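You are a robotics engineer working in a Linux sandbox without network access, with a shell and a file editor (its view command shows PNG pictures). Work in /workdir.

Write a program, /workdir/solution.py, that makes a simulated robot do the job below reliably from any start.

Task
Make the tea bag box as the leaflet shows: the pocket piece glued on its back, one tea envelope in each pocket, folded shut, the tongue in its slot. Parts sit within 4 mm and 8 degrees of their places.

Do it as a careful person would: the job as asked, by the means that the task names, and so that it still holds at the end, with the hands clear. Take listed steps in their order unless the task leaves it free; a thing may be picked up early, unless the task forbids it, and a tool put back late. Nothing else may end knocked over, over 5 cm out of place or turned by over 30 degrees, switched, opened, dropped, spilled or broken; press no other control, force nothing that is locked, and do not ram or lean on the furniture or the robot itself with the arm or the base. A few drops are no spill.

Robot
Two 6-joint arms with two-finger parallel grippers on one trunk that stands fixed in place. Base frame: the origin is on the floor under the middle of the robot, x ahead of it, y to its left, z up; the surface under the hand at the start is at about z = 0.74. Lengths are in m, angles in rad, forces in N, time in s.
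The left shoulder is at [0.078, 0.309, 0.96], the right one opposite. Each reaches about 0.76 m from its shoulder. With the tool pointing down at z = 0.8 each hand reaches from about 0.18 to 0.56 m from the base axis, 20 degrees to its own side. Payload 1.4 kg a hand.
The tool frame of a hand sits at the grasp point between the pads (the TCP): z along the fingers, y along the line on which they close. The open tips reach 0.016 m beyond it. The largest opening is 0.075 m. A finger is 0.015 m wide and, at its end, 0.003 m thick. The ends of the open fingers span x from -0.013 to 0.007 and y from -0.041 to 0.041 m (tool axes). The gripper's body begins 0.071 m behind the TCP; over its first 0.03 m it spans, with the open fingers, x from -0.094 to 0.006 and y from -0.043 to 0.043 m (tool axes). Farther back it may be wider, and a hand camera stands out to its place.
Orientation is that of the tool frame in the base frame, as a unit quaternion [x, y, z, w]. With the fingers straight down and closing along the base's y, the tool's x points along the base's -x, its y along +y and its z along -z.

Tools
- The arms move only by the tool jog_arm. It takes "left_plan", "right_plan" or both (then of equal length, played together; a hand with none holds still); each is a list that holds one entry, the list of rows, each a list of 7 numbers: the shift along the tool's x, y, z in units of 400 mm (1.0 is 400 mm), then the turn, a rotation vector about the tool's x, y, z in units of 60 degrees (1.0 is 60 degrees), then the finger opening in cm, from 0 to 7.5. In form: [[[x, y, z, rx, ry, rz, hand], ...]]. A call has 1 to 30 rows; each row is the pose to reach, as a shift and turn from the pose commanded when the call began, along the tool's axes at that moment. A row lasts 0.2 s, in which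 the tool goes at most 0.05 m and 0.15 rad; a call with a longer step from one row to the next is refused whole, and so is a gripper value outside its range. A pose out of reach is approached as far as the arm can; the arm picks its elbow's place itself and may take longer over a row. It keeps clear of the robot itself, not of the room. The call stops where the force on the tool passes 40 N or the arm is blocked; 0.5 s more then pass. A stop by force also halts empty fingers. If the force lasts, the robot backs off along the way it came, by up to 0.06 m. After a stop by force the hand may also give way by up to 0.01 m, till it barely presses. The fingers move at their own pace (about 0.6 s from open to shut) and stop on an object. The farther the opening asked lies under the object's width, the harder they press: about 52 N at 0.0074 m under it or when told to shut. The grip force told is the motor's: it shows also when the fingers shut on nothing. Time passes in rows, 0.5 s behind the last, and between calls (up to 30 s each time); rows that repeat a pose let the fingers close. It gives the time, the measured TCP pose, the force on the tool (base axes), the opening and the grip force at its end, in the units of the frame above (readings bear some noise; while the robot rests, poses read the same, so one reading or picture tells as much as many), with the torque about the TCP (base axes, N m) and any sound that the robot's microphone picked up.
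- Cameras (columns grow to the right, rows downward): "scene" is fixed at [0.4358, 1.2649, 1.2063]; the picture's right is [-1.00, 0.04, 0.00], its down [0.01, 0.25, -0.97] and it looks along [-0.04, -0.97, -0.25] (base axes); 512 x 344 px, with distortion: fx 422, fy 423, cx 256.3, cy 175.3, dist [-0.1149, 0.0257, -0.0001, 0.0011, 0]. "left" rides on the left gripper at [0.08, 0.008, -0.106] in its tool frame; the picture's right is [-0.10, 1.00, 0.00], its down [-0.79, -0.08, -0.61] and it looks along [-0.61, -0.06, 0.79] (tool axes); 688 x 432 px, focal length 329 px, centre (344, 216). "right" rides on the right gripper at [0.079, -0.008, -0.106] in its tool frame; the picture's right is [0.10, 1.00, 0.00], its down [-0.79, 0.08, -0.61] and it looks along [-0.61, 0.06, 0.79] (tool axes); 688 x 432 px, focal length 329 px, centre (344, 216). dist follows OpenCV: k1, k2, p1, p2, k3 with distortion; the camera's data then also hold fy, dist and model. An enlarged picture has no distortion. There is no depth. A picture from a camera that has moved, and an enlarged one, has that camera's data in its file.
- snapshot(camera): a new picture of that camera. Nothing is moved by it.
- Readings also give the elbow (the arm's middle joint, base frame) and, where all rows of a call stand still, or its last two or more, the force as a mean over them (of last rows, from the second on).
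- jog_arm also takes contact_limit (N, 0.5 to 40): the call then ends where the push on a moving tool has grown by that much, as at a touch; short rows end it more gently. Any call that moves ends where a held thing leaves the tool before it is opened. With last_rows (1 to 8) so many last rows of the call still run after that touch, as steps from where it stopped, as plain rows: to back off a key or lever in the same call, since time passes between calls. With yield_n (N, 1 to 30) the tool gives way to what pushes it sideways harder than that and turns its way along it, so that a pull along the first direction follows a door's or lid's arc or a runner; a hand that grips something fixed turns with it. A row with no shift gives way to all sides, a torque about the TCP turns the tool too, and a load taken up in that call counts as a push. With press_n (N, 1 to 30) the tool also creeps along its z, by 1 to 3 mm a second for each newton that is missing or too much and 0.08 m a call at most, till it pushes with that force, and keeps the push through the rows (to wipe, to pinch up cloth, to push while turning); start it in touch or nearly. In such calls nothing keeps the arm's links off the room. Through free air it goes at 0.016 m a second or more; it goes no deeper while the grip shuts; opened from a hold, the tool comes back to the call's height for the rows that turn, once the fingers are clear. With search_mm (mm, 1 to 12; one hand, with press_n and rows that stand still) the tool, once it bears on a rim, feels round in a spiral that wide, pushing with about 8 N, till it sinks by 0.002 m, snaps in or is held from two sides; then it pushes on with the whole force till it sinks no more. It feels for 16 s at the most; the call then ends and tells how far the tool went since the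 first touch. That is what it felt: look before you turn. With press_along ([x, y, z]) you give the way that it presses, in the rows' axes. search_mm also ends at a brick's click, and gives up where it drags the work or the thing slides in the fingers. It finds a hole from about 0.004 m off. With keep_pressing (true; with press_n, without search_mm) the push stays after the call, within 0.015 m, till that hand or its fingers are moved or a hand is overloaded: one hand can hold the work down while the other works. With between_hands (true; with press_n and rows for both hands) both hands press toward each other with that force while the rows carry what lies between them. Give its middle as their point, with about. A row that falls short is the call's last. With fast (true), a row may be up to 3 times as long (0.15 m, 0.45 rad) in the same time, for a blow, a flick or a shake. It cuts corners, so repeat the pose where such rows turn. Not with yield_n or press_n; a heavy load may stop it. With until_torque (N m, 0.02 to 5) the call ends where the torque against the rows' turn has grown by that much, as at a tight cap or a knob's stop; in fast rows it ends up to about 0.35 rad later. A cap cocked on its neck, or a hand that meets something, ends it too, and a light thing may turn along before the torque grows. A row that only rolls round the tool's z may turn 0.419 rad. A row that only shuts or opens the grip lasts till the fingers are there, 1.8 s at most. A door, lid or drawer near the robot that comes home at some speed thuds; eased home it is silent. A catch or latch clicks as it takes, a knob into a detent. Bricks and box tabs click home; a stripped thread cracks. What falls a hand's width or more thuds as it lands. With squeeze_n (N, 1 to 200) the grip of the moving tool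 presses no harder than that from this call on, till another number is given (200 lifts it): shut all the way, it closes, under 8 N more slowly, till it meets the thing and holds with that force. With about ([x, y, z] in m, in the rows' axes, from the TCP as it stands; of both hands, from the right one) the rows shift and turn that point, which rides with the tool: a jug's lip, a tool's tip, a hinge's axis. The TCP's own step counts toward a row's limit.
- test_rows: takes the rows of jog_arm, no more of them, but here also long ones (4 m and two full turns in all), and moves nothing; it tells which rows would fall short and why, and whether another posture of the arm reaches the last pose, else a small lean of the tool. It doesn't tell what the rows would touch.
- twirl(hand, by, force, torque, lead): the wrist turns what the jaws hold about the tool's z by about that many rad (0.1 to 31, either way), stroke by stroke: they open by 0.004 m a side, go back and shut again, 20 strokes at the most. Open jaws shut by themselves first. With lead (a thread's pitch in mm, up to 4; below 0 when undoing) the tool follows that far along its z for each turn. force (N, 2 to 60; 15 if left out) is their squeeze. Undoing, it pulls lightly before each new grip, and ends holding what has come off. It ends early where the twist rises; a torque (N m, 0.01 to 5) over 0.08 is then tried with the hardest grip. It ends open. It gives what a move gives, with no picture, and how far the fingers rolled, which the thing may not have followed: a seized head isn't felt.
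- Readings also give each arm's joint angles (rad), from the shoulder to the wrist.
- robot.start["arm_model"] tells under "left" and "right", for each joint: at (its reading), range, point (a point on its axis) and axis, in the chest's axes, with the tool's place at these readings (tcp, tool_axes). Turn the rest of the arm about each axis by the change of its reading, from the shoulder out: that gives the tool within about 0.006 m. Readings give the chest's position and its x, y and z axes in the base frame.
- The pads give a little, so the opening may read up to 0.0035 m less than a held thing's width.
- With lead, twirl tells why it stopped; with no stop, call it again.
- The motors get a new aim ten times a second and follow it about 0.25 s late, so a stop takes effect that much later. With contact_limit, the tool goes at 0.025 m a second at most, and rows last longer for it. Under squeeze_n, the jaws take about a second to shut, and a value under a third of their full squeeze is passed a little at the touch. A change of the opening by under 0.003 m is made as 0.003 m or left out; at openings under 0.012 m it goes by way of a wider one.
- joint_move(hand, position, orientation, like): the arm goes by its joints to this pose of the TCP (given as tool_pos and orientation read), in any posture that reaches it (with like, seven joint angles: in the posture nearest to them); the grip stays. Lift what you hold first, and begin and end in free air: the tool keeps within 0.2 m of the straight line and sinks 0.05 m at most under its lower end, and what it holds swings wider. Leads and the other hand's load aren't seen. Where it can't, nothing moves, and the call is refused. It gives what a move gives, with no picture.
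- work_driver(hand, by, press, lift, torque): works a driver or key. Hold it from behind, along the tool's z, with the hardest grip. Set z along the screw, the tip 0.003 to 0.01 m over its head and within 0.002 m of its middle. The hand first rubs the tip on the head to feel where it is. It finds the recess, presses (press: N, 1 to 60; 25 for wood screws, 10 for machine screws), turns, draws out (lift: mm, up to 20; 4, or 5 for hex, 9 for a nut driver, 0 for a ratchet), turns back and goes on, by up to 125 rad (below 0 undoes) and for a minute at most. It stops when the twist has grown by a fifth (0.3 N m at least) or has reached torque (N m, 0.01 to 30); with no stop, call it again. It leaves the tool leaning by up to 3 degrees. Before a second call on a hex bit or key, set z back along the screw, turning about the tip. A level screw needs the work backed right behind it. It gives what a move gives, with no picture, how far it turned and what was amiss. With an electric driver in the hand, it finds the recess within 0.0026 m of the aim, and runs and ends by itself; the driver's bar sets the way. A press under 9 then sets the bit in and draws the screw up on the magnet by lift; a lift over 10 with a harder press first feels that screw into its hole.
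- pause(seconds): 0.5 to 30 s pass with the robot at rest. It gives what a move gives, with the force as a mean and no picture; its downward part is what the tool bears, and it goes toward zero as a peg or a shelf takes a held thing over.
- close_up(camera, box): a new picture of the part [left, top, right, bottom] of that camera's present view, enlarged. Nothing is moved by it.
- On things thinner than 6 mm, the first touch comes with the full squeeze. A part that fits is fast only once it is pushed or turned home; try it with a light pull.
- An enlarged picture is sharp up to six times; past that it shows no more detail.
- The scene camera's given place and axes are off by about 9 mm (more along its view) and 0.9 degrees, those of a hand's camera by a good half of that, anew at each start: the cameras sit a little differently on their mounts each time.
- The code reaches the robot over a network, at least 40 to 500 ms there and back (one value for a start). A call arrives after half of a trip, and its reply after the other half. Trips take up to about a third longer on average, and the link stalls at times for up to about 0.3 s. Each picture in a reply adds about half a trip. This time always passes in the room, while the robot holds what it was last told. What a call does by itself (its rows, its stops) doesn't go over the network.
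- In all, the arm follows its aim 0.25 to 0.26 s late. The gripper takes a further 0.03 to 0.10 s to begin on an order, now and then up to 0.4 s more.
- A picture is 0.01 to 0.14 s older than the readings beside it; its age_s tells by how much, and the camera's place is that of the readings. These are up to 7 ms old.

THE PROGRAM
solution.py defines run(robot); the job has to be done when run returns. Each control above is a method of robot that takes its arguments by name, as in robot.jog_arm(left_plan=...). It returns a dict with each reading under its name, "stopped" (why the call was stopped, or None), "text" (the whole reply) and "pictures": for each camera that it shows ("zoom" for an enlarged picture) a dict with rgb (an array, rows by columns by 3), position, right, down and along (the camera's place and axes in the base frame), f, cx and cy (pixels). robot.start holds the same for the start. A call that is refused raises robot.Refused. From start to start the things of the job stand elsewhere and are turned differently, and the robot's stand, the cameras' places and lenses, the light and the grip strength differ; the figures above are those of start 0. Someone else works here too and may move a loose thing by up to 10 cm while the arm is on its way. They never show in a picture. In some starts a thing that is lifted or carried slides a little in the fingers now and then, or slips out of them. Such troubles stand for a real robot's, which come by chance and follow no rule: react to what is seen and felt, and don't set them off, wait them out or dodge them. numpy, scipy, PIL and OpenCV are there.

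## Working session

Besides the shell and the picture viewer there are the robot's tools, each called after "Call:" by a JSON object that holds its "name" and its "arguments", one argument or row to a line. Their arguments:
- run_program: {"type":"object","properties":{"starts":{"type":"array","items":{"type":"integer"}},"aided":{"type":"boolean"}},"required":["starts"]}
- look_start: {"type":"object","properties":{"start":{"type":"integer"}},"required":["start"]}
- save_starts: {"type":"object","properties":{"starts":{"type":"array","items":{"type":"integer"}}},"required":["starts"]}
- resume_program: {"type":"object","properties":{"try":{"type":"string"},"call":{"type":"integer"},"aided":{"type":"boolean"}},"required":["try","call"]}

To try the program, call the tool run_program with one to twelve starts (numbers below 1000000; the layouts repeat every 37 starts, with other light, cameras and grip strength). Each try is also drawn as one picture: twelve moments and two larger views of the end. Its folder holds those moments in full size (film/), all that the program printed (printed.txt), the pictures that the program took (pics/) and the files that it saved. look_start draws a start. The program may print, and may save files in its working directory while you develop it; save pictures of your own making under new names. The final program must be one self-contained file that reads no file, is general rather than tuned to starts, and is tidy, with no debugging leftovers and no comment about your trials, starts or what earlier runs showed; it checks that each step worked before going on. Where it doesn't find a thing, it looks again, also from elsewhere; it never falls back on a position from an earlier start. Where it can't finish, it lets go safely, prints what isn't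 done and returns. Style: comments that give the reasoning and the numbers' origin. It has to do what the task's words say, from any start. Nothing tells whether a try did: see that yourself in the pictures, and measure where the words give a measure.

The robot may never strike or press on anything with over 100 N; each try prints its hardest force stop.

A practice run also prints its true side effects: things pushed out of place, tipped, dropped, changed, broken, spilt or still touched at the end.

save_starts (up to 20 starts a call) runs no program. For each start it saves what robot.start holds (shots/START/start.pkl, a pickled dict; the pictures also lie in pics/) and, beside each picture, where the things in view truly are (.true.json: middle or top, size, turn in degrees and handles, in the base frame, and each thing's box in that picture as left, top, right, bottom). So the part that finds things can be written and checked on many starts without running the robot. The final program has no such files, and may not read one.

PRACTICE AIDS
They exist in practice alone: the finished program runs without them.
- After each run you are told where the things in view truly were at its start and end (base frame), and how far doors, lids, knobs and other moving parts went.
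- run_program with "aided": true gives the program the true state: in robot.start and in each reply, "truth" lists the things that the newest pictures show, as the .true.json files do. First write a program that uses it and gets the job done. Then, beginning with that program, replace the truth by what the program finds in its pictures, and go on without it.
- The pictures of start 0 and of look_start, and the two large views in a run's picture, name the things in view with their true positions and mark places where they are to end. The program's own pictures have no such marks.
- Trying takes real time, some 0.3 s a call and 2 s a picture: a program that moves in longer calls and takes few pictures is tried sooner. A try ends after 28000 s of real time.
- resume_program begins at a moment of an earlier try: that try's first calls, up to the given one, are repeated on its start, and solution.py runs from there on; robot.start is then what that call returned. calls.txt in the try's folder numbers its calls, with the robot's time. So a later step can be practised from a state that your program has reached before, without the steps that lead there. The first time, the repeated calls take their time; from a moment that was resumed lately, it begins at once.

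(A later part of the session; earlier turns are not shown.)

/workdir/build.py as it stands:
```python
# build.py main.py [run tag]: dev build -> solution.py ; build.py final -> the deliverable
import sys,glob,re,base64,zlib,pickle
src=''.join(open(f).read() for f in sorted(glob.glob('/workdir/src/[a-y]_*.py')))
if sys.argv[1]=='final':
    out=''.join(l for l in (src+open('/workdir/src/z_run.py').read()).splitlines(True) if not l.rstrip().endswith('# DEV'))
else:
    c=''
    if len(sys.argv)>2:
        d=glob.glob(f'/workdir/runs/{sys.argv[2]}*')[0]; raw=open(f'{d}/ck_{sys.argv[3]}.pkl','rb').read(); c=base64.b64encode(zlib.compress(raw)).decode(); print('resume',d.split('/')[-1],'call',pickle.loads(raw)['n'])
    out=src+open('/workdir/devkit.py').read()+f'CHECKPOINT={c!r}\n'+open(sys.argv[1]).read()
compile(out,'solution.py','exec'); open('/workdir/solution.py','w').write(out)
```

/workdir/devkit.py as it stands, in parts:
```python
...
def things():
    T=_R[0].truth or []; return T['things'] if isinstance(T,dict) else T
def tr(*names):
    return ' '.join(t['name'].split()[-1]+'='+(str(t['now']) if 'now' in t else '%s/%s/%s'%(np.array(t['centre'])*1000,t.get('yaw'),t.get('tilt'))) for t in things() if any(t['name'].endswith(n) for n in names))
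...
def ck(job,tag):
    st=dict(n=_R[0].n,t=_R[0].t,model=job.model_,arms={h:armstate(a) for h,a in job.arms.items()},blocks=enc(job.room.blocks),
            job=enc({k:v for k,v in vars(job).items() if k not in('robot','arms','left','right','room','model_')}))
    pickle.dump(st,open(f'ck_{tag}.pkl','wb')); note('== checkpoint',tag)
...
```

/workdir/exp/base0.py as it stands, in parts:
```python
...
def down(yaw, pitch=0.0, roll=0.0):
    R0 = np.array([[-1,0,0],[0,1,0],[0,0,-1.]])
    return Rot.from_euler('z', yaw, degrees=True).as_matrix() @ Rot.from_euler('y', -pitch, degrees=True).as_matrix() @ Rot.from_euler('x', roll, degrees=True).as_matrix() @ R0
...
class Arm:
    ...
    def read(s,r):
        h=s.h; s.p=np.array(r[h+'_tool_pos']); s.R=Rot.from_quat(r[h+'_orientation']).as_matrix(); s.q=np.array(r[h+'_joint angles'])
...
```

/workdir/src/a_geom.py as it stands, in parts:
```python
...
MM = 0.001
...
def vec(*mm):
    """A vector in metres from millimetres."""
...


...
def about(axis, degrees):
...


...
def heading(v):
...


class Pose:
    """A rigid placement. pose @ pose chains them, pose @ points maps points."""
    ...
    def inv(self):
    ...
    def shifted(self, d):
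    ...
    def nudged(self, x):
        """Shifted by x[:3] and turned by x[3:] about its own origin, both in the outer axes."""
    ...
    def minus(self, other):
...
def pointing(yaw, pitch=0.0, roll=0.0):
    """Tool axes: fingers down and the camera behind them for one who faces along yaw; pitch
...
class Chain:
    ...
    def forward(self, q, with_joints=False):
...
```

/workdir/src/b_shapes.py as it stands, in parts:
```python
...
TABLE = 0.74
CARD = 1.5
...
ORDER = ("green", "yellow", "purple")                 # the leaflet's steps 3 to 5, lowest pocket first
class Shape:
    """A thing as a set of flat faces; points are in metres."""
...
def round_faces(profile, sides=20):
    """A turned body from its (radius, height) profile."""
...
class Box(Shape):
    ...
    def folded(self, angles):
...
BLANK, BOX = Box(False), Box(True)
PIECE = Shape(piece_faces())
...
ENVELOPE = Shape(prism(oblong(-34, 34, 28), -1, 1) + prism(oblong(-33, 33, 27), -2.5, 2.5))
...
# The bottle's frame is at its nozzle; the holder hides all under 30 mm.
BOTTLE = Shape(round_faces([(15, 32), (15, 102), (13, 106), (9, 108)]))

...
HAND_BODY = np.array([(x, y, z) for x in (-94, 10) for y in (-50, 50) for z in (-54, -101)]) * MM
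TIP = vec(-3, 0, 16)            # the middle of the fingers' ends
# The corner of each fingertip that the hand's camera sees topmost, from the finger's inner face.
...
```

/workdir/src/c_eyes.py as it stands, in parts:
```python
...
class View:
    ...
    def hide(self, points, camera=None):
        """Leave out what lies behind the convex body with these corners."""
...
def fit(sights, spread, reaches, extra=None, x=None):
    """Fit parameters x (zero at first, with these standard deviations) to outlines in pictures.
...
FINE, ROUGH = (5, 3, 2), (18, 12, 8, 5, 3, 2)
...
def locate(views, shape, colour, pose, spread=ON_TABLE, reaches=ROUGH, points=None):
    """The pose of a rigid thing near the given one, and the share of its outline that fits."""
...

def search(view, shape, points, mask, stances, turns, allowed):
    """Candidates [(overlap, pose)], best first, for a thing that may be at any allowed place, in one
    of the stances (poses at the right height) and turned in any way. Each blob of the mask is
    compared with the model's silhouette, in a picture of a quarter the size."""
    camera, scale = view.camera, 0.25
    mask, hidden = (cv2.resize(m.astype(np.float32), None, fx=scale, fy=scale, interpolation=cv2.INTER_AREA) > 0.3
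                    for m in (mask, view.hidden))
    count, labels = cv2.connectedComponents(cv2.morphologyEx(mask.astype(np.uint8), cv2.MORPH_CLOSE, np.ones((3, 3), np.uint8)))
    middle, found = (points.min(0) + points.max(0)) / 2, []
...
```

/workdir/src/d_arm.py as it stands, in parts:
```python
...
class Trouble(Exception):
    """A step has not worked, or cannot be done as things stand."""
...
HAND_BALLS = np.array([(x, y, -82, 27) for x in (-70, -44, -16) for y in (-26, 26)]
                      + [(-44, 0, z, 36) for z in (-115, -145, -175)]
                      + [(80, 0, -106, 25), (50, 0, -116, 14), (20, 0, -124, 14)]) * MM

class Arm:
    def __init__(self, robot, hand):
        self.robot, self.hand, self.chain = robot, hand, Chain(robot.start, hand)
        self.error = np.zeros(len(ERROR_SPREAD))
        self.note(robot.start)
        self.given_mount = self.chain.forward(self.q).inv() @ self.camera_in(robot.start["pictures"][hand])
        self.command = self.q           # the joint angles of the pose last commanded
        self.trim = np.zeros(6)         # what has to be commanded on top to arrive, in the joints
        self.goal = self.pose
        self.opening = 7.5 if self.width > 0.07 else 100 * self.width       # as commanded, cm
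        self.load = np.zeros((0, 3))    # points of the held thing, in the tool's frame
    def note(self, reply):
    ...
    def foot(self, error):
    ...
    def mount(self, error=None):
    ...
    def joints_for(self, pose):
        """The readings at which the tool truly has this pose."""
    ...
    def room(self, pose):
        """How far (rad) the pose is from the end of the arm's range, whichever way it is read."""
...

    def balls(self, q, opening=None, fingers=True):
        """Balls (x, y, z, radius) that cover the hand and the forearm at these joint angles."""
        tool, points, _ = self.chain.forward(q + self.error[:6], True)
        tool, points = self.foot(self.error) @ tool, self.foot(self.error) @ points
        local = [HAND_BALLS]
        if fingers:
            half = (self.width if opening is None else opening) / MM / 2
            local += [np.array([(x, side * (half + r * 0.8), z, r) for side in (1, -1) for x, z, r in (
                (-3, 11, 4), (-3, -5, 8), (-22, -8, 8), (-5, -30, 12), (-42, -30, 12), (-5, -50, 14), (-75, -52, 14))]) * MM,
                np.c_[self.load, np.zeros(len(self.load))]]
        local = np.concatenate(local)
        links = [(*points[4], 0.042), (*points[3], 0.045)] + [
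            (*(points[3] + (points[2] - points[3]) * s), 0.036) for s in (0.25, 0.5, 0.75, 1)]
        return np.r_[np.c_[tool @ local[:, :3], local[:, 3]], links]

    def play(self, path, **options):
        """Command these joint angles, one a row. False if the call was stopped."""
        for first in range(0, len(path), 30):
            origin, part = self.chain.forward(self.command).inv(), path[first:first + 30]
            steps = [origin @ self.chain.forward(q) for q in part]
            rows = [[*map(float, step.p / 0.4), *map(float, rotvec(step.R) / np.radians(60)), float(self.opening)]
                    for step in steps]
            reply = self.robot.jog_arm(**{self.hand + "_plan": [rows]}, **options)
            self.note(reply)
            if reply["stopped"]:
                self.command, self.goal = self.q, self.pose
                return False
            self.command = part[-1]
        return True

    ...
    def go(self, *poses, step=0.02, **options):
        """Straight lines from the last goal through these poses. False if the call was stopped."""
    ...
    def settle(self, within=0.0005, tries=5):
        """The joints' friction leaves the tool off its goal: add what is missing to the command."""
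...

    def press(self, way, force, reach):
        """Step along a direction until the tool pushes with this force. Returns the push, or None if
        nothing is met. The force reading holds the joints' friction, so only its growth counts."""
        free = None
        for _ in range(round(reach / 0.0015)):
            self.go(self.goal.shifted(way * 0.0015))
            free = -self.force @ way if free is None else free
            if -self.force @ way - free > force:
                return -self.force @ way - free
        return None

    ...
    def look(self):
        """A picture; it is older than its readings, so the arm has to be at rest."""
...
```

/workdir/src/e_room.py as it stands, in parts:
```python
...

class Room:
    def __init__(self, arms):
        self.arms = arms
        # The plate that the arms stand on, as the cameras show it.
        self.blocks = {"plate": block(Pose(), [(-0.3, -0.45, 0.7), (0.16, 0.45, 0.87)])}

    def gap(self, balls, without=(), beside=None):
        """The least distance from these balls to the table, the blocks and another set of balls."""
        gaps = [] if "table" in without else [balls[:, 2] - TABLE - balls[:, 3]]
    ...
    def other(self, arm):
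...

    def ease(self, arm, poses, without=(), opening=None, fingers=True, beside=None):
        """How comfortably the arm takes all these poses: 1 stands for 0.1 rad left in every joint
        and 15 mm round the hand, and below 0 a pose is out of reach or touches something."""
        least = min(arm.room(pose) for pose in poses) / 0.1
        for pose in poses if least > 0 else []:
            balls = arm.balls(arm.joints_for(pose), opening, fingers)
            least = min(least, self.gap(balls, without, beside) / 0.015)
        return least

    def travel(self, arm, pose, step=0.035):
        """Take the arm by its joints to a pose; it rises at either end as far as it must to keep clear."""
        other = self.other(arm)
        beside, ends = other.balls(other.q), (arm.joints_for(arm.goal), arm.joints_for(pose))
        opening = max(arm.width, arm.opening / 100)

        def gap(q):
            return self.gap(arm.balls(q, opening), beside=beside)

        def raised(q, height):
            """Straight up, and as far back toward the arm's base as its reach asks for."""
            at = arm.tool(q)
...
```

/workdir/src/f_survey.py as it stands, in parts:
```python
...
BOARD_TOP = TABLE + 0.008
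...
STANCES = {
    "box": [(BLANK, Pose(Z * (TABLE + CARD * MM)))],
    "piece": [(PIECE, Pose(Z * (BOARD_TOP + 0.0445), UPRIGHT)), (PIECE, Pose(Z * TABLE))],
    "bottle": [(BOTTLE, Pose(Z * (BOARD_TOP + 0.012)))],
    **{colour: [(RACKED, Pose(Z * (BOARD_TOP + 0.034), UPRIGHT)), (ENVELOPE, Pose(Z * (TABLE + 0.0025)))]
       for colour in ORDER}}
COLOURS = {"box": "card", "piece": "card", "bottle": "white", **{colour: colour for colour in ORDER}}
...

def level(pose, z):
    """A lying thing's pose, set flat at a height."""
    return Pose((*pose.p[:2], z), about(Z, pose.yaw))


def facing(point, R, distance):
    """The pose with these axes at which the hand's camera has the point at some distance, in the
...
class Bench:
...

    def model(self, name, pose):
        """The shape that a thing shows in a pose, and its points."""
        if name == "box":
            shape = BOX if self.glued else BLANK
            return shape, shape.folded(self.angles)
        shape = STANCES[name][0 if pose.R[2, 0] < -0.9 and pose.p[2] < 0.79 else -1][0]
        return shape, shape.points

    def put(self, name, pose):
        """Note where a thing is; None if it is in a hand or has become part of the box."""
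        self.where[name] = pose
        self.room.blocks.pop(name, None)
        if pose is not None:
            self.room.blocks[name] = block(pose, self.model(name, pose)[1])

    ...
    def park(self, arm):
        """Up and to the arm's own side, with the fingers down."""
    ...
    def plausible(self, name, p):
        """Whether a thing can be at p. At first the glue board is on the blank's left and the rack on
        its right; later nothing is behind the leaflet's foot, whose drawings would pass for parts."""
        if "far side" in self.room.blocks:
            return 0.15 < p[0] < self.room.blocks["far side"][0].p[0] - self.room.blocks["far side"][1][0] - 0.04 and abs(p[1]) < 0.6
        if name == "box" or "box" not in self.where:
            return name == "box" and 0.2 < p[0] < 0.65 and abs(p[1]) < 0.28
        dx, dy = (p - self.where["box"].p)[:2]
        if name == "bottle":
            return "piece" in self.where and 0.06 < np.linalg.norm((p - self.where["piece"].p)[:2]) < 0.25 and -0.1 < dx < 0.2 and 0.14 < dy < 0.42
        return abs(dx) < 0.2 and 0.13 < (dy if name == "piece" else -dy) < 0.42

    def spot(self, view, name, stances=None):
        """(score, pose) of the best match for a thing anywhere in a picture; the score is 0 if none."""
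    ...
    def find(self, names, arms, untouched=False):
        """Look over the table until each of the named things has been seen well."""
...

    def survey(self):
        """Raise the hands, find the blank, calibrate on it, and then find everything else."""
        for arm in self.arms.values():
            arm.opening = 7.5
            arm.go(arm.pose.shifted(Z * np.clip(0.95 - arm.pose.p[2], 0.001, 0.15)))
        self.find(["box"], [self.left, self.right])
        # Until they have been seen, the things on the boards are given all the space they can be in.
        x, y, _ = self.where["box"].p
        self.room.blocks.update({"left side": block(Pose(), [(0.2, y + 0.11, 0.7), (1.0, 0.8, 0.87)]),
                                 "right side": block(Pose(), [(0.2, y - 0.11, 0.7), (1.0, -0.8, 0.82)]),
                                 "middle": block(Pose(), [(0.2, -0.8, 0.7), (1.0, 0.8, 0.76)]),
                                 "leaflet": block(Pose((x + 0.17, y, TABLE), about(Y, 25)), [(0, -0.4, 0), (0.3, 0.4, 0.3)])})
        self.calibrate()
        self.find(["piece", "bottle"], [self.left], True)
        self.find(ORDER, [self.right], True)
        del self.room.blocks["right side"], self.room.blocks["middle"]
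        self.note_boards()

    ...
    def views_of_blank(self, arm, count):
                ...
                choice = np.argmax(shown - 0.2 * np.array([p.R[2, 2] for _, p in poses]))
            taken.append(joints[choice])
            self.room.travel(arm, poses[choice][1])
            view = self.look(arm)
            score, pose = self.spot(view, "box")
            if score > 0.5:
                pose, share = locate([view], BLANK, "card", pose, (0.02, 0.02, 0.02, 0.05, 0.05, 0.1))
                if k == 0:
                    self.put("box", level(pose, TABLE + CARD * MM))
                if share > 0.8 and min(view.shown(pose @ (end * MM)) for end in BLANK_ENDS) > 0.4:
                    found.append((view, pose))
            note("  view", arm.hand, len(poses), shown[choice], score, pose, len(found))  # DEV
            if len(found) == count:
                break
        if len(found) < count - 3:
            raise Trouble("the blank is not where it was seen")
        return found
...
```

View /tmp/m.png

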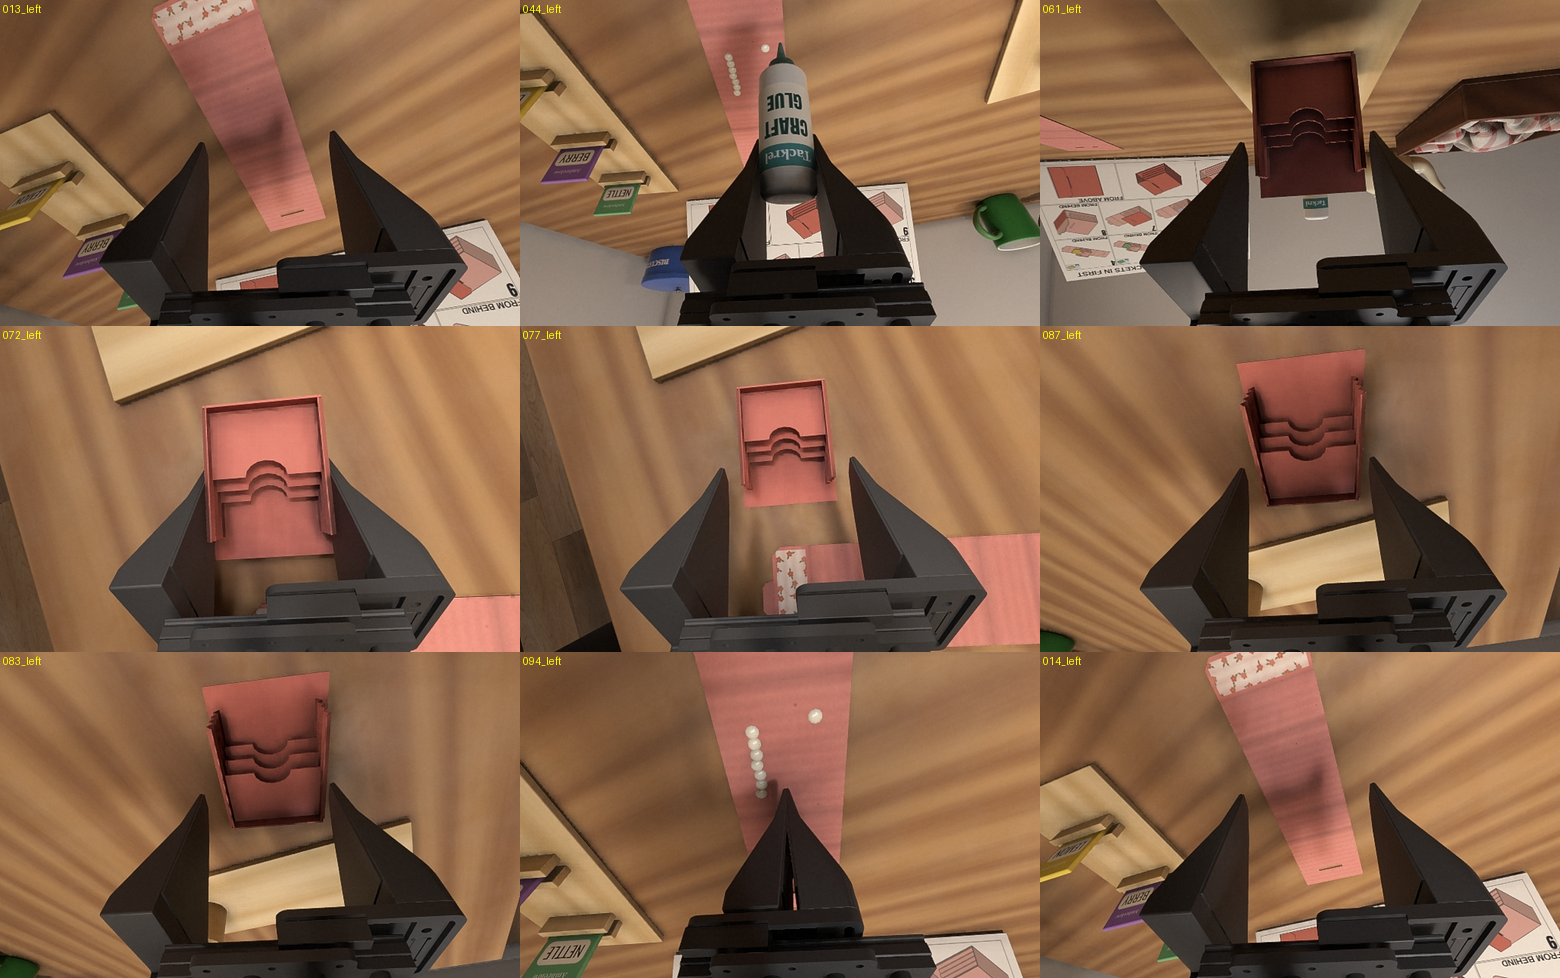

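```bash
cd /workdir
python3 - <<'E'
p='/workdir/src/e_room.py'; s=open(p).read()
a=s.index('    def ease('); b=s.index('    def travel(')
s=s[:a]+'''    def ease(self, arm, poses, near=(), opening=None, beside=None):
        """How comfortably the arm takes all these poses: 1 stands for 0.1 rad left in every joint
        and 15 mm round the hand, and below 0 a pose is out of reach or touches something. The
        fingers and their load may come close to the things named in near."""
        least = np.inf
        for pose in poses:
            least = min(least, arm.room(pose) / 0.1)
            if least <= 0:
                return least
        for pose in poses:
            body, fingers = arm.balls(arm.joints_for(pose), opening)
            least = min(least, self.gap(body, (), beside) / 0.015, self.gap(fingers, near, beside) / 0.015)
            if least <= 0:
                break
        return least

'''+s[b:]
s=s.replace("beside, ends = other.balls(other.q), (","beside, ends = other.bulk(), (")
s=s.replace("self.gap(arm.balls(q, opening), beside=beside)","self.gap(np.concatenate(arm.balls(q, opening)), beside=beside)")
s=s.replace('''class Room:''','''def first_good(options, ease, what):
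    """The first option with an ease of 1, or else the best."""
    best = (0.15, None)
    for option in options:
        best = max(best, (ease(option), option), key=lambda entry: entry[0])
        if best[0] >= 1:
            break
    note("  ease", what, best[0])  # DEV
    if best[1] is None:
        raise Trouble(f"no room to {what}")
    return best[1]


class Room:''')
open(p,'w').write(s)

p='/workdir/src/d_arm.py'; s=open(p).read()
a=s.index('    def balls('); b=s.index('    def play(')
s=s[:a]+'''    def balls(self, q, opening=None):
        """Balls (x, y, z, radius) at these joint angles: those of the hand's body and the forearm,
        and those of the fingers and their load."""
        tool, points, _ = self.chain.forward(q + self.error[:6], True)
        tool, points = self.foot(self.error) @ tool, self.foot(self.error) @ points
        half = (self.width if opening is None else opening) / 2
        fingers = np.r_[FINGER_BALLS + (0, half, 0, 0), (FINGER_BALLS + (0, half, 0, 0)) * (1, -1, 1, 1),
                        np.c_[self.load, np.zeros(len(self.load))]]
        links = [(*points[4], 0.042), (*points[3], 0.045)] + [
            (*(points[3] + (points[2] - points[3]) * s), 0.036) for s in (0.25, 0.5, 0.75, 1)]
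        return np.r_[np.c_[tool @ HAND_BALLS[:, :3], HAND_BALLS[:, 3]], links], np.c_[tool @ fingers[:, :3], fingers[:, 3]]

    def bulk(self):
        return np.concatenate(self.balls(self.q))

'''+s[b:]
s=s.replace('''

class Arm:''','''
FINGER_BALLS = np.array([(x, 0.8 * r, z, r) for x, z, r in (
    (-3, 11, 4), (-3, -5, 8), (-22, -8, 8), (-5, -30, 12), (-42, -30, 12), (-5, -50, 14), (-75, -52, 14))]) * MM


class Arm:''')
s=s.replace('''    def press(self''','''    def creep(self, *poses, step=0.006):
        """Along straight lines in short calls, each of which makes up for the lag of the one before."""
        for pose in poses:
            start, d = self.goal, pose.minus(self.goal)
            count = int(max(np.linalg.norm(d[:3]) / step, np.linalg.norm(d[3:]) / (10 * step))) + 1
            for i in range(count):
                self.trim = np.clip(self.trim + 0.5 * (self.joints_for(self.goal) - self.q), -0.025, 0.025)
                if not self.go(start.nudged(d * (i + 1) / count), step=step / 2):
                    raise Trouble(f"the {self.hand} hand was stopped")

    def press(self''')
open(p,'w').write(s)

p='/workdir/src/f_survey.py'; s=open(p).read()
s=s.replace("other.balls(other.q)","other.bulk()")
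open(p,'w').write(s)

p='/workdir/src/b_shapes.py'; s=open(p).read()
s=s.replace('''BOTTLE = Shape(round_faces([(15, 32), (15, 102), (13, 106), (9, 108)]))''','''HOLSTERED = Shape(round_faces([(15, 32), (15, 102), (13, 106), (9, 108)]))
BOTTLE = Shape(round_faces([(1.2, 0), (3, 12), (7, 13), (7, 19), (12, 23), (15, 31), (15, 102), (13, 106), (9, 108)]))''')
s=s.replace("TIP = vec(-3, 0, 16)            # the middle of the fingers' ends","TIP = vec(-3, 0, 16)            # the middle of the fingers' ends,\nTOE, HEEL = vec(7, 0, 16), vec(-13, 0, 16)      # their corner on the camera's side, and the other")
open(p,'w').write(s)
p='/workdir/src/f_survey.py'; s=open(p).read()
s=s.replace('"bottle": [(BOTTLE,','"bottle": [(HOLSTERED,')
a=s.index('    def model('); b=s.index('    def put(')
s=s[:a]+'''    def stance(self, name, pose):
        """The shape that a thing shows in a pose, and the pose set exactly upright or flat."""
        shape, stance = max(STANCES[name], key=lambda entry: entry[1].R[2] @ pose.R[2])
        return shape, Pose((*pose.p[:2], stance.p[2]), about(Z, heading(pose.R[:, 1]) - 90) @ stance.R)

    def model(self, name, pose):
        """The shape that a thing shows in a pose, and its points."""
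        if name == "box":
            shape = BOX if self.glued else BLANK
            return shape, shape.folded(self.angles)
        shape = self.stance(name, pose)[0]
        return shape, shape.points

'''+s[b:]
s=s.replace('''        self.where[name] = pose
''','''        if name in ORDER and pose is not None and pose.R[0, 2] > 0.5:
            pose = pose @ Pose(R=about(X, 180))         # in the rack, the labels face the robot
        self.where[name] = pose
''')
s=s.replace('''def level(pose, z):
    """A lying thing's pose, set flat at a height."""
    return Pose((*pose.p[:2], z), about(Z, pose.yaw))


''','').replace('level(pose, TABLE + CARD * MM)','self.stance("box", pose)[1]')
s=s.replace('''        self.find(["piece", "bottle"], [self.left], True)
''','''        self.find(["piece"], [self.left], True)
        # The bottle is pale and hard to pick out from afar: it is looked at where it should be, behind the piece.
        self.put("bottle", Pose((*(self.where["piece"] @ vec(0, 0, -124.6))[:2], BOARD_TOP + 0.012)))
        self.inspect(self.left, "bottle")
''')
s=s.replace('''    def survey(self):''','''    def sight(self, view, name):
        """Bring a thing's pose up to date from a picture; returns how far it was from where it was thought."""
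        before = self.where[name]
        shape, points = self.model(name, before)
        pose, share = locate([view], shape, COLOURS[name], self.stance(name, before)[1], points=points)
        if share < 0.7:
            score, found = self.spot(view, name)
            if score > max(share, 0.5):
                shape, points = self.model(name, found)
                pose, share = locate([view], shape, COLOURS[name], self.stance(name, found)[1], points=points)
        note("  sight", name, share, pose, pose.minus(before)[:3] / MM)  # DEV
        if share < 0.5:
            raise Trouble(f"the {name} is not where it was")
        self.put(name, pose)
        return np.linalg.norm(self.where[name] @ points - before @ points, axis=1).mean()

    def inspect(self, arm, name):
        """Look at a thing from close by."""
        points = self.where[name] @ self.model(name, self.where[name])[1]
        middle, beside = (points.min(0) + points.max(0)) / 2, self.room.other(arm).bulk()
        ahead = heading(middle - arm.chain.base)
        poses = [facing(middle, pointing(ahead + yaw, pitch), distance)
                 for distance in (0.24, 0.28) for yaw in (0, -30, 30, -60, 60) for pitch in (10, 25, 40)]
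        self.room.travel(arm, first_good(poses, lambda p: self.room.ease(arm, [p], beside=beside) / 1.5, f"look at the {name}"))
        return self.sight(self.look(arm), name)

    def survey(self):''')
open(p,'w').write(s)

p='/workdir/src/c_eyes.py'; s=open(p).read()
s=s.replace('''def search(''','''def locate_held(view, shape, colour, held, points):
    """The same for a thing in the view's own hand, in the tool's frame. Between the pads it can
    slide along x and z and turn about y; if it is not where it was, such changes are tried."""
    camera, best = view.arm.mount(), (0.0, held)
    for dx, dz, dr in [(0, 0, 0), (0, 0.012, 0), (0.012, 0, 0), (-0.012, 0, 0), (0, 0, 0.3), (0, 0, -0.3)]:
        start = Pose().nudged(np.array([dx, 0, dz, 0, dr, 0])) @ held
        x, shares = fit([(view, shape, colour, lambda x: (Pose().nudged(x) @ start @ points, camera))],
                        (0.005, 0.001, 0.005, 0.01, 0.1, 0.01), ROUGH)
        best = max(best, (shares[0], Pose().nudged(x) @ start), key=lambda entry: entry[0])
        if best[0] > 0.75:
            break
    return best[1], best[0]


def search(''')
open(p,'w').write(s)
E
cat > src/g_handle.py <<'E'


# ------------------------------------------------------------------------------------------------
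# Taking, carrying and laying down. A grip is the tool's pose in the thing's frame.
# ------------------------------------------------------------------------------------------------
# For each thing: its whole shape, the squeeze (N; light, since card buckles) and the opening that it gives.
HANDLING = {"piece": (PIECE, 8, 0.068), "box": (BOX, 8, 0.068), "bottle": (BOTTLE, 15, 0.029),
            **{colour: (ENVELOPE, 5, 0.055) for colour in ORDER}}


def grip_at(part, point, yaw, pitch):
    """The pose with these angles at which a part of the tool (TOE, say) is at a point."""
    R = pointing(yaw, pitch)
    return Pose(point - R @ part, R)


def back(distance):
    return Pose(Z * -distance)


def hinged(point, degrees):
    """A turn about the y axis through a point; positive takes what lies beyond it in +x down."""
    R = about(Y, degrees)
    return Pose(point - R @ point, R)


def dotted(points):
    """Points all over the block round a thing, for telling whether it is clear of other things."""
    low, high = points.min(0), points.max(0)
    axes = [np.linspace(a, b, int((b - a) / 0.03) + 2) for a, b in zip(low, high)]
    return np.stack(np.meshgrid(*axes), -1).reshape(-1, 3)


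class Hands(Bench):
    def __init__(self, robot):
        super().__init__(robot)
        self.held = {}      # the name of each thing in a hand: (the hand, its pose in the tool's frame)

    def clear_of(self, points, without):
        return self.room.gap(np.c_[points, np.zeros(len(points))], ("table", *without))

    def grip_ease(self, arm, name, pose, grip, near=()):
        tool = pose @ grip
        return self.room.ease(arm, [tool, tool @ back(0.06), tool.shifted(Z * 0.04)], (name, "table", *near), 0.075)

    def approach(self, arm, name, choose, gap):
        """Bring the open hand up to a thing, looking on the way, since it may have been moved.
        choose() gives the grip; the hand stops short of it by gap. Returns the grip."""
        arm.opening = 7.5
        for _ in range(4):
            grip = choose()
            self.room.travel(arm, self.where[name] @ grip @ back(0.06))
            if self.sight(self.look(arm), name) < 0.01:
                break
        else:
            raise Trouble(f"the {name} does not keep its place")
        for _ in range(4):
            arm.creep(self.where[name] @ grip @ back(gap), step=0.02)
            arm.settle()
            self.sight(self.look(arm), name)
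            miss = arm.pose.inv() @ self.where[name] @ grip @ back(gap)
            if abs(miss.p[1]) < 0.001 and np.linalg.norm(miss.p) < 0.003:
                break
        return grip

    def close_on(self, arm, name):
        _, squeeze, width = HANDLING[name]
        arm.fingers(0, squeeze_n=squeeze)
        note("  shut on", name, arm.width, arm.squeeze, arm.force)  # DEV
        if abs(arm.width - width) > 0.004:
            raise Trouble(f"the fingers have missed the {name}")
        held = arm.pose.inv() @ self.where[name]
        self.held[name] = (arm.hand, held.shifted(-Y * held.p[1]))      # the fingers have centred it
        self.put(name, None)
        arm.load = held @ dotted(self.whole(name))

    def whole(self, name):
        return BOX.folded(self.angles) if name == "box" else HANDLING[name][0].points

    def check_held(self, name, view=None):
        """Measure how a thing sits in the fingers now. Returns how far it has slid."""
        hand, before = self.held[name]
        arm, points = self.arms[hand], self.whole(name)
        view = view or self.look(arm)
        if arm.width < HANDLING[name][2] - 0.006:
            raise Trouble(f"the {name} has slipped out")
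        held, share = locate_held(view, HANDLING[name][0], COLOURS[name], before, points)
        note("  held", name, share, held, held.minus(before)[:3] / MM, np.degrees(held.minus(before)[3:]))  # DEV
        if share < 0.45:
            raise Trouble(f"the {name} is not to be made out in the hand")
        self.held[name] = (hand, held)
        arm.load = held @ dotted(points)
        return np.linalg.norm(held @ points - before @ points, axis=1).max()

    def tool_for(self, name, pose):
        """The tool's pose that puts the held thing at a pose."""
        return pose @ self.held[name][1].inv()

    def let_go(self, name, pose, rise=0.06):
        """Open, note the thing at this pose and draw the hand back along its fingers."""
        arm = self.arms[self.held.pop(name)[0]]
        arm.fingers(7.5)
        arm.load = np.zeros((0, 3))
        self.put(name, pose)
        for away in (arm.goal @ back(rise), arm.goal.shifted(Z * rise), arm.goal @ back(rise / 2)):
            if arm.room(away) > 0:
                arm.go(away, step=0.012)
                break

    def lay_down(self, name, aim, next_grips):
        """Lay a thing that was taken upright on its back, on a free spot near aim where it can be
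        taken again by one of next_grips. The wrist can seldom turn the whole right angle, so the
        thing is set aslant on its lower edge and pressed flat, turning between the pads."""
        hand, held = self.held[name]
        arm, points = self.arms[hand], self.whole(name)
        edge, footprint = np.array([points[:, 0].max(), 0, points[:, 2].min()]), dotted(points)
        pads = TIP - Z * 0.009

        def way(flat, tilt):
            """The tool keeps its angle while the pads go down in an arc; they stop above the table."""
            start = self.tool_for(name, flat @ hinged(edge, tilt))
            arc = [start.shifted(self.tool_for(name, flat @ hinged(edge, t)) @ pads - start @ pads)
                   for t in np.linspace(tilt, 0, 4)]
            return [p.shifted(Z * max(0, TABLE + 0.002 - (p @ np.array([TOE, HEEL]))[:, 2].min())) for p in arc]

        def ease(option):
            flat, tilt = option
            poses = way(flat, tilt)
            least = self.room.ease(arm, [poses[-1], poses[0], poses[0].shifted(Z * 0.03), poses[-1] @ back(0.05)], ("table",), 0.075)
            return least if least < 0.15 else min(least, max(self.grip_ease(arm, name, flat, grip) for grip in next_grips))

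        spots = [Pose((x, y, TABLE - edge[2]), about(Z, yaw)) for x, y, yaw in
                 np.random.default_rng(0).uniform((0.24, aim[1] - 0.3, -180), (0.5, aim[1] + 0.3, 180), (2500, 3))]
        spots = [p for p in spots if self.clear_of(p @ footprint, ()) > 0.012]
        options = sorted(((p, tilt) for p in spots for tilt in (10, 25, 40, 50)),
                         key=lambda o: np.linalg.norm(o[0].p[:2] - aim) + 0.003 * o[1])
        load, arm.load = arm.load, np.zeros((0, 3))
        try:
            flat, tilt = first_good(options, ease, f"lay the {name} down")
        finally:
            arm.load = load
        note("  lay", flat, tilt)  # DEV
        self.room.travel(arm, way(flat, tilt)[0].shifted(Z * 0.03))
        self.check_held(name)
        arm.go(*way(flat, tilt), step=0.006)
        self.let_go(name, flat)
        self.sight(self.look(arm), name)
E
cat > src/h_glue.py <<'E'


# ------------------------------------------------------------------------------------------------
# Steps 1 and 2 of the leaflet: the pocket piece is glued on the back panel.
# ------------------------------------------------------------------------------------------------
# Across the pleats from above, with the camera at either end.
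TOP_GRIPS = [Pose(vec(8, 0, 27), pointing(yaw, pitch)) for pitch in (0, 15, -15, 28) for yaw in (0, 180)]


def upright_grip(pitch):
    """Across the standing piece's pleats. Its plate is wider than the open hand, so the fingers'
    slanting edge (47 degrees off their line) has to pass it, by 6 mm."""
    u = 0.7 * pitch - 29.5
    return grip_at(HEEL, vec(u, 0, max(11, 6 + (u + 44.5) * np.tan(np.radians(47 - pitch)))), 180, pitch - 90)


class Gluer(Hands):
    def lay_piece(self):
        """The piece stands on its end: lay it on its back, so that it can be taken from above."""
        arm, near = self.left, ("glue board",)
        grips = [upright_grip(pitch) for pitch in (45, 40, 35, 30, 25, 20)]
        grip = self.approach(arm, "piece", lambda: first_good(
            grips, lambda g: self.grip_ease(arm, "piece", self.where["piece"], g, near), "take the piece"), 0.034)
        arm.creep(self.where["piece"] @ grip, step=0.01)
        self.close_on(arm, "piece")
        arm.go(arm.goal.shifted(Z * 0.04), step=0.01)
        self.lay_down("piece", (0.32, 0.2), self.placing_grips())

    def placing_grips(self):
        """The grips with which the left hand can set the piece on the blank where that lies."""
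        grips = [g for g in TOP_GRIPS if self.grip_ease(self.left, "box", self.where["box"], g) > 0.7]
        if not grips:
            raise Trouble("the blank is out of the left hand's reach")
        return grips

    def take_bottle(self):
        arm = self.left

        def choose():
            bottle = self.where["bottle"]
            ahead = heading(bottle.p - arm.chain.base) - bottle.yaw
            grips = [Pose(vec(0, 0, 82), pointing(ahead + yaw, pitch)) for yaw in (0, -20, 20, -40) for pitch in (30, 38, 22, 45)]
            return first_good(grips, lambda g: self.grip_ease(arm, "bottle", bottle, g, ("holder",)), "take the bottle")

        grip = self.approach(arm, "bottle", choose, 0.04)
        arm.creep(self.where["bottle"] @ grip, step=0.015)
        arm.settle(0.001)
        self.home = self.where["bottle"]
        self.close_on(arm, "bottle")
        self.home = arm.pose @ self.held["bottle"][1]
        arm.creep(arm.goal.shifted(Z * 0.045), step=0.012)
        self.check_held("bottle")

    def glue(self):
        """Two beads of 50 mm on the back panel, well inside the piece's plate. The glue flows where
        the nozzle is within 4 mm of the card."""
        arm = self.left

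        def nozzle(u, v, w):
            return self.tool_for("bottle", Pose(self.where["box"] @ vec(u, v, w), about(Z, yaw)))

        held = self.held["bottle"][1]
        yaw = heading(self.where["box"].p - arm.chain.base) - heading(-held.inv().R[:, 0])
        self.room.travel(arm, nozzle(0, 0, 50))
        view = self.look(arm)
        self.check_held("bottle", view)
        view.hide(arm.pose @ self.held["bottle"][1] @ BOTTLE.points)
        self.sight(view, "box")
        for v in (-18, 18):
            arm.creep(nozzle(-25, v, 12), step=0.03)
            arm.creep(nozzle(-25, v, 2.5), step=0.005)
            arm.creep(nozzle(25, v, 2.5), step=0.01)
            note("  bead", (self.where["box"].inv() @ arm.pose @ self.held["bottle"][1]).p / MM, arm.force)  # DEV
            arm.go(nozzle(25, v, 12))
        arm.go(nozzle(0, 0, 50))
        self.look(arm)

    def return_bottle(self):
        arm = self.left
        self.room.travel(arm, self.tool_for("bottle", self.home.shifted(Z * 0.06)))
        self.check_held("bottle")
        arm.creep(self.tool_for("bottle", self.home.shifted(Z * 0.035)), step=0.015)
        arm.settle()
        self.look(arm)  # DEV
        arm.creep(self.tool_for("bottle", self.home.shifted(Z * 0.001)), step=0.008)
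        note("  home", arm.goal.minus(arm.pose)[:3] / MM, arm.force)  # DEV
        self.let_go("bottle", self.home)
        self.sight(self.look(arm), "bottle")

    def place_piece(self):
        arm, usable = self.left, self.placing_grips()
        grip = self.approach(arm, "piece", lambda: first_good(
            usable, lambda g: self.grip_ease(arm, "piece", self.where["piece"], g), "take the piece"), 0.034)
        arm.creep(self.where["piece"] @ grip, step=0.01)
        self.close_on(arm, "piece")
        arm.go(arm.goal.shifted(Z * 0.03), step=0.01)
        self.check_held("piece")
        for height in (0.05, 0.02, 0.012):
            goal = self.tool_for("piece", self.where["box"].shifted(Z * height))
            self.room.travel(arm, goal) if height > 0.04 else arm.creep(goal, step=0.015)
            arm.settle()
            view = self.look(arm)
            view.hide(arm.pose @ self.held["piece"][1] @ PIECE.points)
            self.sight(view, "box")
            note(tr("piece", "box"))  # DEV
        arm.creep(self.tool_for("piece", self.where["box"].shifted(Z * 0.007)))
        arm.settle(0.0003)
        arm.creep(self.tool_for("piece", self.where["box"].shifted(Z * 0.002)), step=0.003)
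        note("  press", arm.press(-Z, 5, 0.015), (self.where["box"].inv() @ arm.pose @ self.held["piece"][1]))  # DEV
        self.robot.pause(seconds=20)
        self.let_go("piece", None)
        self.glued = True
        self.put("box", self.where["box"])
        self.sight(self.look(arm), "box")


Job = Gluer  # DEV
E
cat > m1.py <<'E'
def main(job):
    job.survey(); note(tr('box','piece','glue','envelope')); ck(job,'cal')
    job.park(job.right)
    job.lay_piece(); note(tr('piece')); ck(job,'laid')
    job.take_bottle(); note(tr('glue')); job.glue(); job.return_bottle(); note(tr('glue')); ck(job,'glue')
    job.place_piece(); note(tr('piece','box')); ck(job,'piece')
E
python3 build.py m1.py
```

```text
(no output)
```

Call:
{"name": "run_program", "arguments": {
  "starts": [0],
  "aided": true
}}

```text
start 0: the program ran to its end; ended at 257 s after 174 calls; force stops 0; side effects: none; picture: runs/025_start0/film.png
truly, at the start (base frame, m): tea bag box middle [0.435, 0.03, 0.741], turned 63.0 degrees; pleated pocket piece middle [0.379, 0.334, 0.792], turned -93.0 degrees; tea envelope middle [0.486, -0.25, 0.782], turned -110.0 degrees; tea envelope middle [0.318, -0.187, 0.782], turned -110.0 degrees; tea envelope middle [0.402, -0.218, 0.782], turned -110.0 degrees; sachet board middle [0.402, -0.218, 0.753], turned -110.0 degrees; tea bag box bottom middle [0.493, 0.001, 0.741], turned to 0.0 degrees (shut 90.0, open 0.0); tea bag box top middle [0.376, 0.06, 0.741], turned to 0.0 degrees (shut 90.0, open 0.0); craft glue middle [0.521, 0.326, 0.814], turned -93.0 degrees; glue board middle [0.436, 0.331, 0.765], turned -93.0 degrees; tea bag box front middle [0.549, -0.028, 0.741], turned to 0.0 degrees (shut 90.0, open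 0.0); tea bag box flap middle [0.345, 0.075, 0.741], turned to 0.0 degrees (shut 90.0, open 0.0); tea bag box tongue middle [0.327, 0.084, 0.741], turned to 0.0 degrees (shut 90.0, open 0.0); tea towel middle [0.576, 0.567, 0.761], its own corners [[0.457, 0.638, 0.747], [0.457, 0.482, 0.759], [0.693, 0.496, 0.747], [0.693, 0.637, 0.747]], 32% lying open; linen tray middle [0.575, 0.565, 0.76], turned -90.0 degrees; leaflet middle [0.764, -0.067, 0.873], turned -110.0 degrees
truly, at the end (base frame, m): tea bag box middle [0.435, 0.03, 0.741], turned 63.0 degrees; pleated pocket piece middle [0.379, 0.334, 0.792], turned -93.0 degrees; tea envelope middle [0.486, -0.25, 0.782], turned -110.0 degrees; tea envelope middle [0.402, -0.218, 0.782], turned -110.0 degrees; craft glue middle [0.521, 0.326, 0.814], turned -93.0 degrees; tea bag box top middle [0.376, 0.06, 0.741], turned to 0.0 degrees (shut 90.0, open 0.0); tea bag box flap middle [0.345, 0.075, 0.741], turned to 0.0 degrees (shut 90.0, open 0.0); tea bag box tongue middle [0.327, 0.084, 0.741], turned to 0.0 degrees (shut 90.0, open 0.0); tea bag box bottom middle [0.493, 0.001, 0.741], turned to 0.0 degrees (shut 90.0, open 0.0); glue board middle [0.436, 0.331, 0.765], turned -93.0 degrees; sachet board middle [0.402, -0.218, 0.753], turned -110.0 degrees; tea bag box front middle [0.549, -0.028, 0.741], turned to 0.0 degrees (shut 90.0, open 0.0); tea towel middle [0.576, 0.567, 0.761], its own corners [[0.457, 0.638, 0.747], [0.457, 0.482, 0.759], [0.693, 0.496, 0.747], [0.693, 0.637, 0.747]], 32% lying open; linen tray middle [0.575, 0.565, 0.76], turned -90.0 degrees; leaflet middle [0.764, -0.067, 0.873], turned -110.0 degrees; teapot lid middle [0.896, 0.497, 0.869], turned -70.0 degrees
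truly, parts that move: tea bag box bottom turns from 90 (shut) to 0 (open) degrees: 0 at the start, 0 to 0 on the way, 0 at the end; tea bag box top turns from 90 (shut) to 0 (open) degrees: 0 at the start, 0 to 0 on the way, 0 at the end; tea bag box front turns from 90 (shut) to 0 (open) degrees: 0 at the start, 0 to 0 on the way, 0 at the end; tea bag box flap turns from 90 (shut) to 0 (open) degrees: 0 at the start, 0 to 0 on the way, 0 at the end; tea bag box tongue turns from 90 (shut) to 0 (open) degrees: 0 at the start, 0 to 0 on the way, 0 at the end
```

```bash
cd /workdir && grep -v ' spot \| view ' runs/025*/out.txt
```

```text
#96 t163 calibrated ([434.1  33.7 741.5] mm, [  0.    0.  -26.6] deg) [0.54 0.84 1.14] [ 0.12 -0.03 0.84 -0.36] [-0.09 2.22 6.72 0.86] []
#96 t163    left [-0.26 0.26 -0.68 0.76 -0.21 -2.71] [-1.14 2.95 0.35 2.03 -7.16] [ 4.38 -3.17 -1.97] [ 0.19 -0.21 0.21]
#96 t163    right [-0.3 0. -0.23 -0.13 -1.96 1.95] [ 0.86 -3.14 -3.91 2.39 -7.3 ] [-0.01 -1.13 -6.43] [ 0.13 -0.12 0.03]
#167 t243 calibrated ([434.1  34.8 741.5] mm, [  0.    0.  -26.7] deg) [0.72 0.88 1.48] [39.19 -2.82 9.48 -1.09] [ 0.26 -0.38 12.66 1.16] [ 1.95 2.66 2.84 -0.12 0.56 -0.13]
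#167 t243    left [-0.35 1.34 -1.71 1.68 -0.4 -5.31] [ -2. 7.07 -2.67 3.54 -28.02] [ 7.48 -3.97 -6.6 ] [ 0.72 -0.27 0.55]
#167 t243    right [-0.44 -0.39 -0.39 -0.52 -3.94 4.29] [ 1.74 -7.34 -4.94 -0.91 -10.05] [ 3.12 -0.47 -9.1 ] [ 0.42 -0.69 0.15]
#171 t252   ease look at the bottle 1.7897
#174 t256   sight bottle 0.4048 ([523.4 335.1 760.2] mm, [0.  0.  2.1] deg) [-2.78 13.17 0.25]
#174 t256 CRASH Traceback (most recent call last):
  File "solution.py", line 1436, in run
    try: main(job)
         ~~~~^^^^^
  File "solution.py", line 1441, in main
    job.survey(); note(tr('box','piece','glue','envelope')); ck(job,'cal')
    ~~~~~~~~~~^^
  File "solution.py", line 983, in survey
    self.inspect(self.left, "bottle")
    ~~~~~~~~~~~~^^^^^^^^^^^^^^^^^^^^^
  File "solution.py", line 965, in inspect
    return self.sight(self.look(arm), name)
           ~~~~~~~~~~^^^^^^^^^^^^^^^^^^^^^^
  File "solution.py", line 953, in sight
    raise Trouble(f"the {name} is not where it was")
<run_path>.Trouble: the bottle is not where it was

#174 t256 end cpu 22.4157
```

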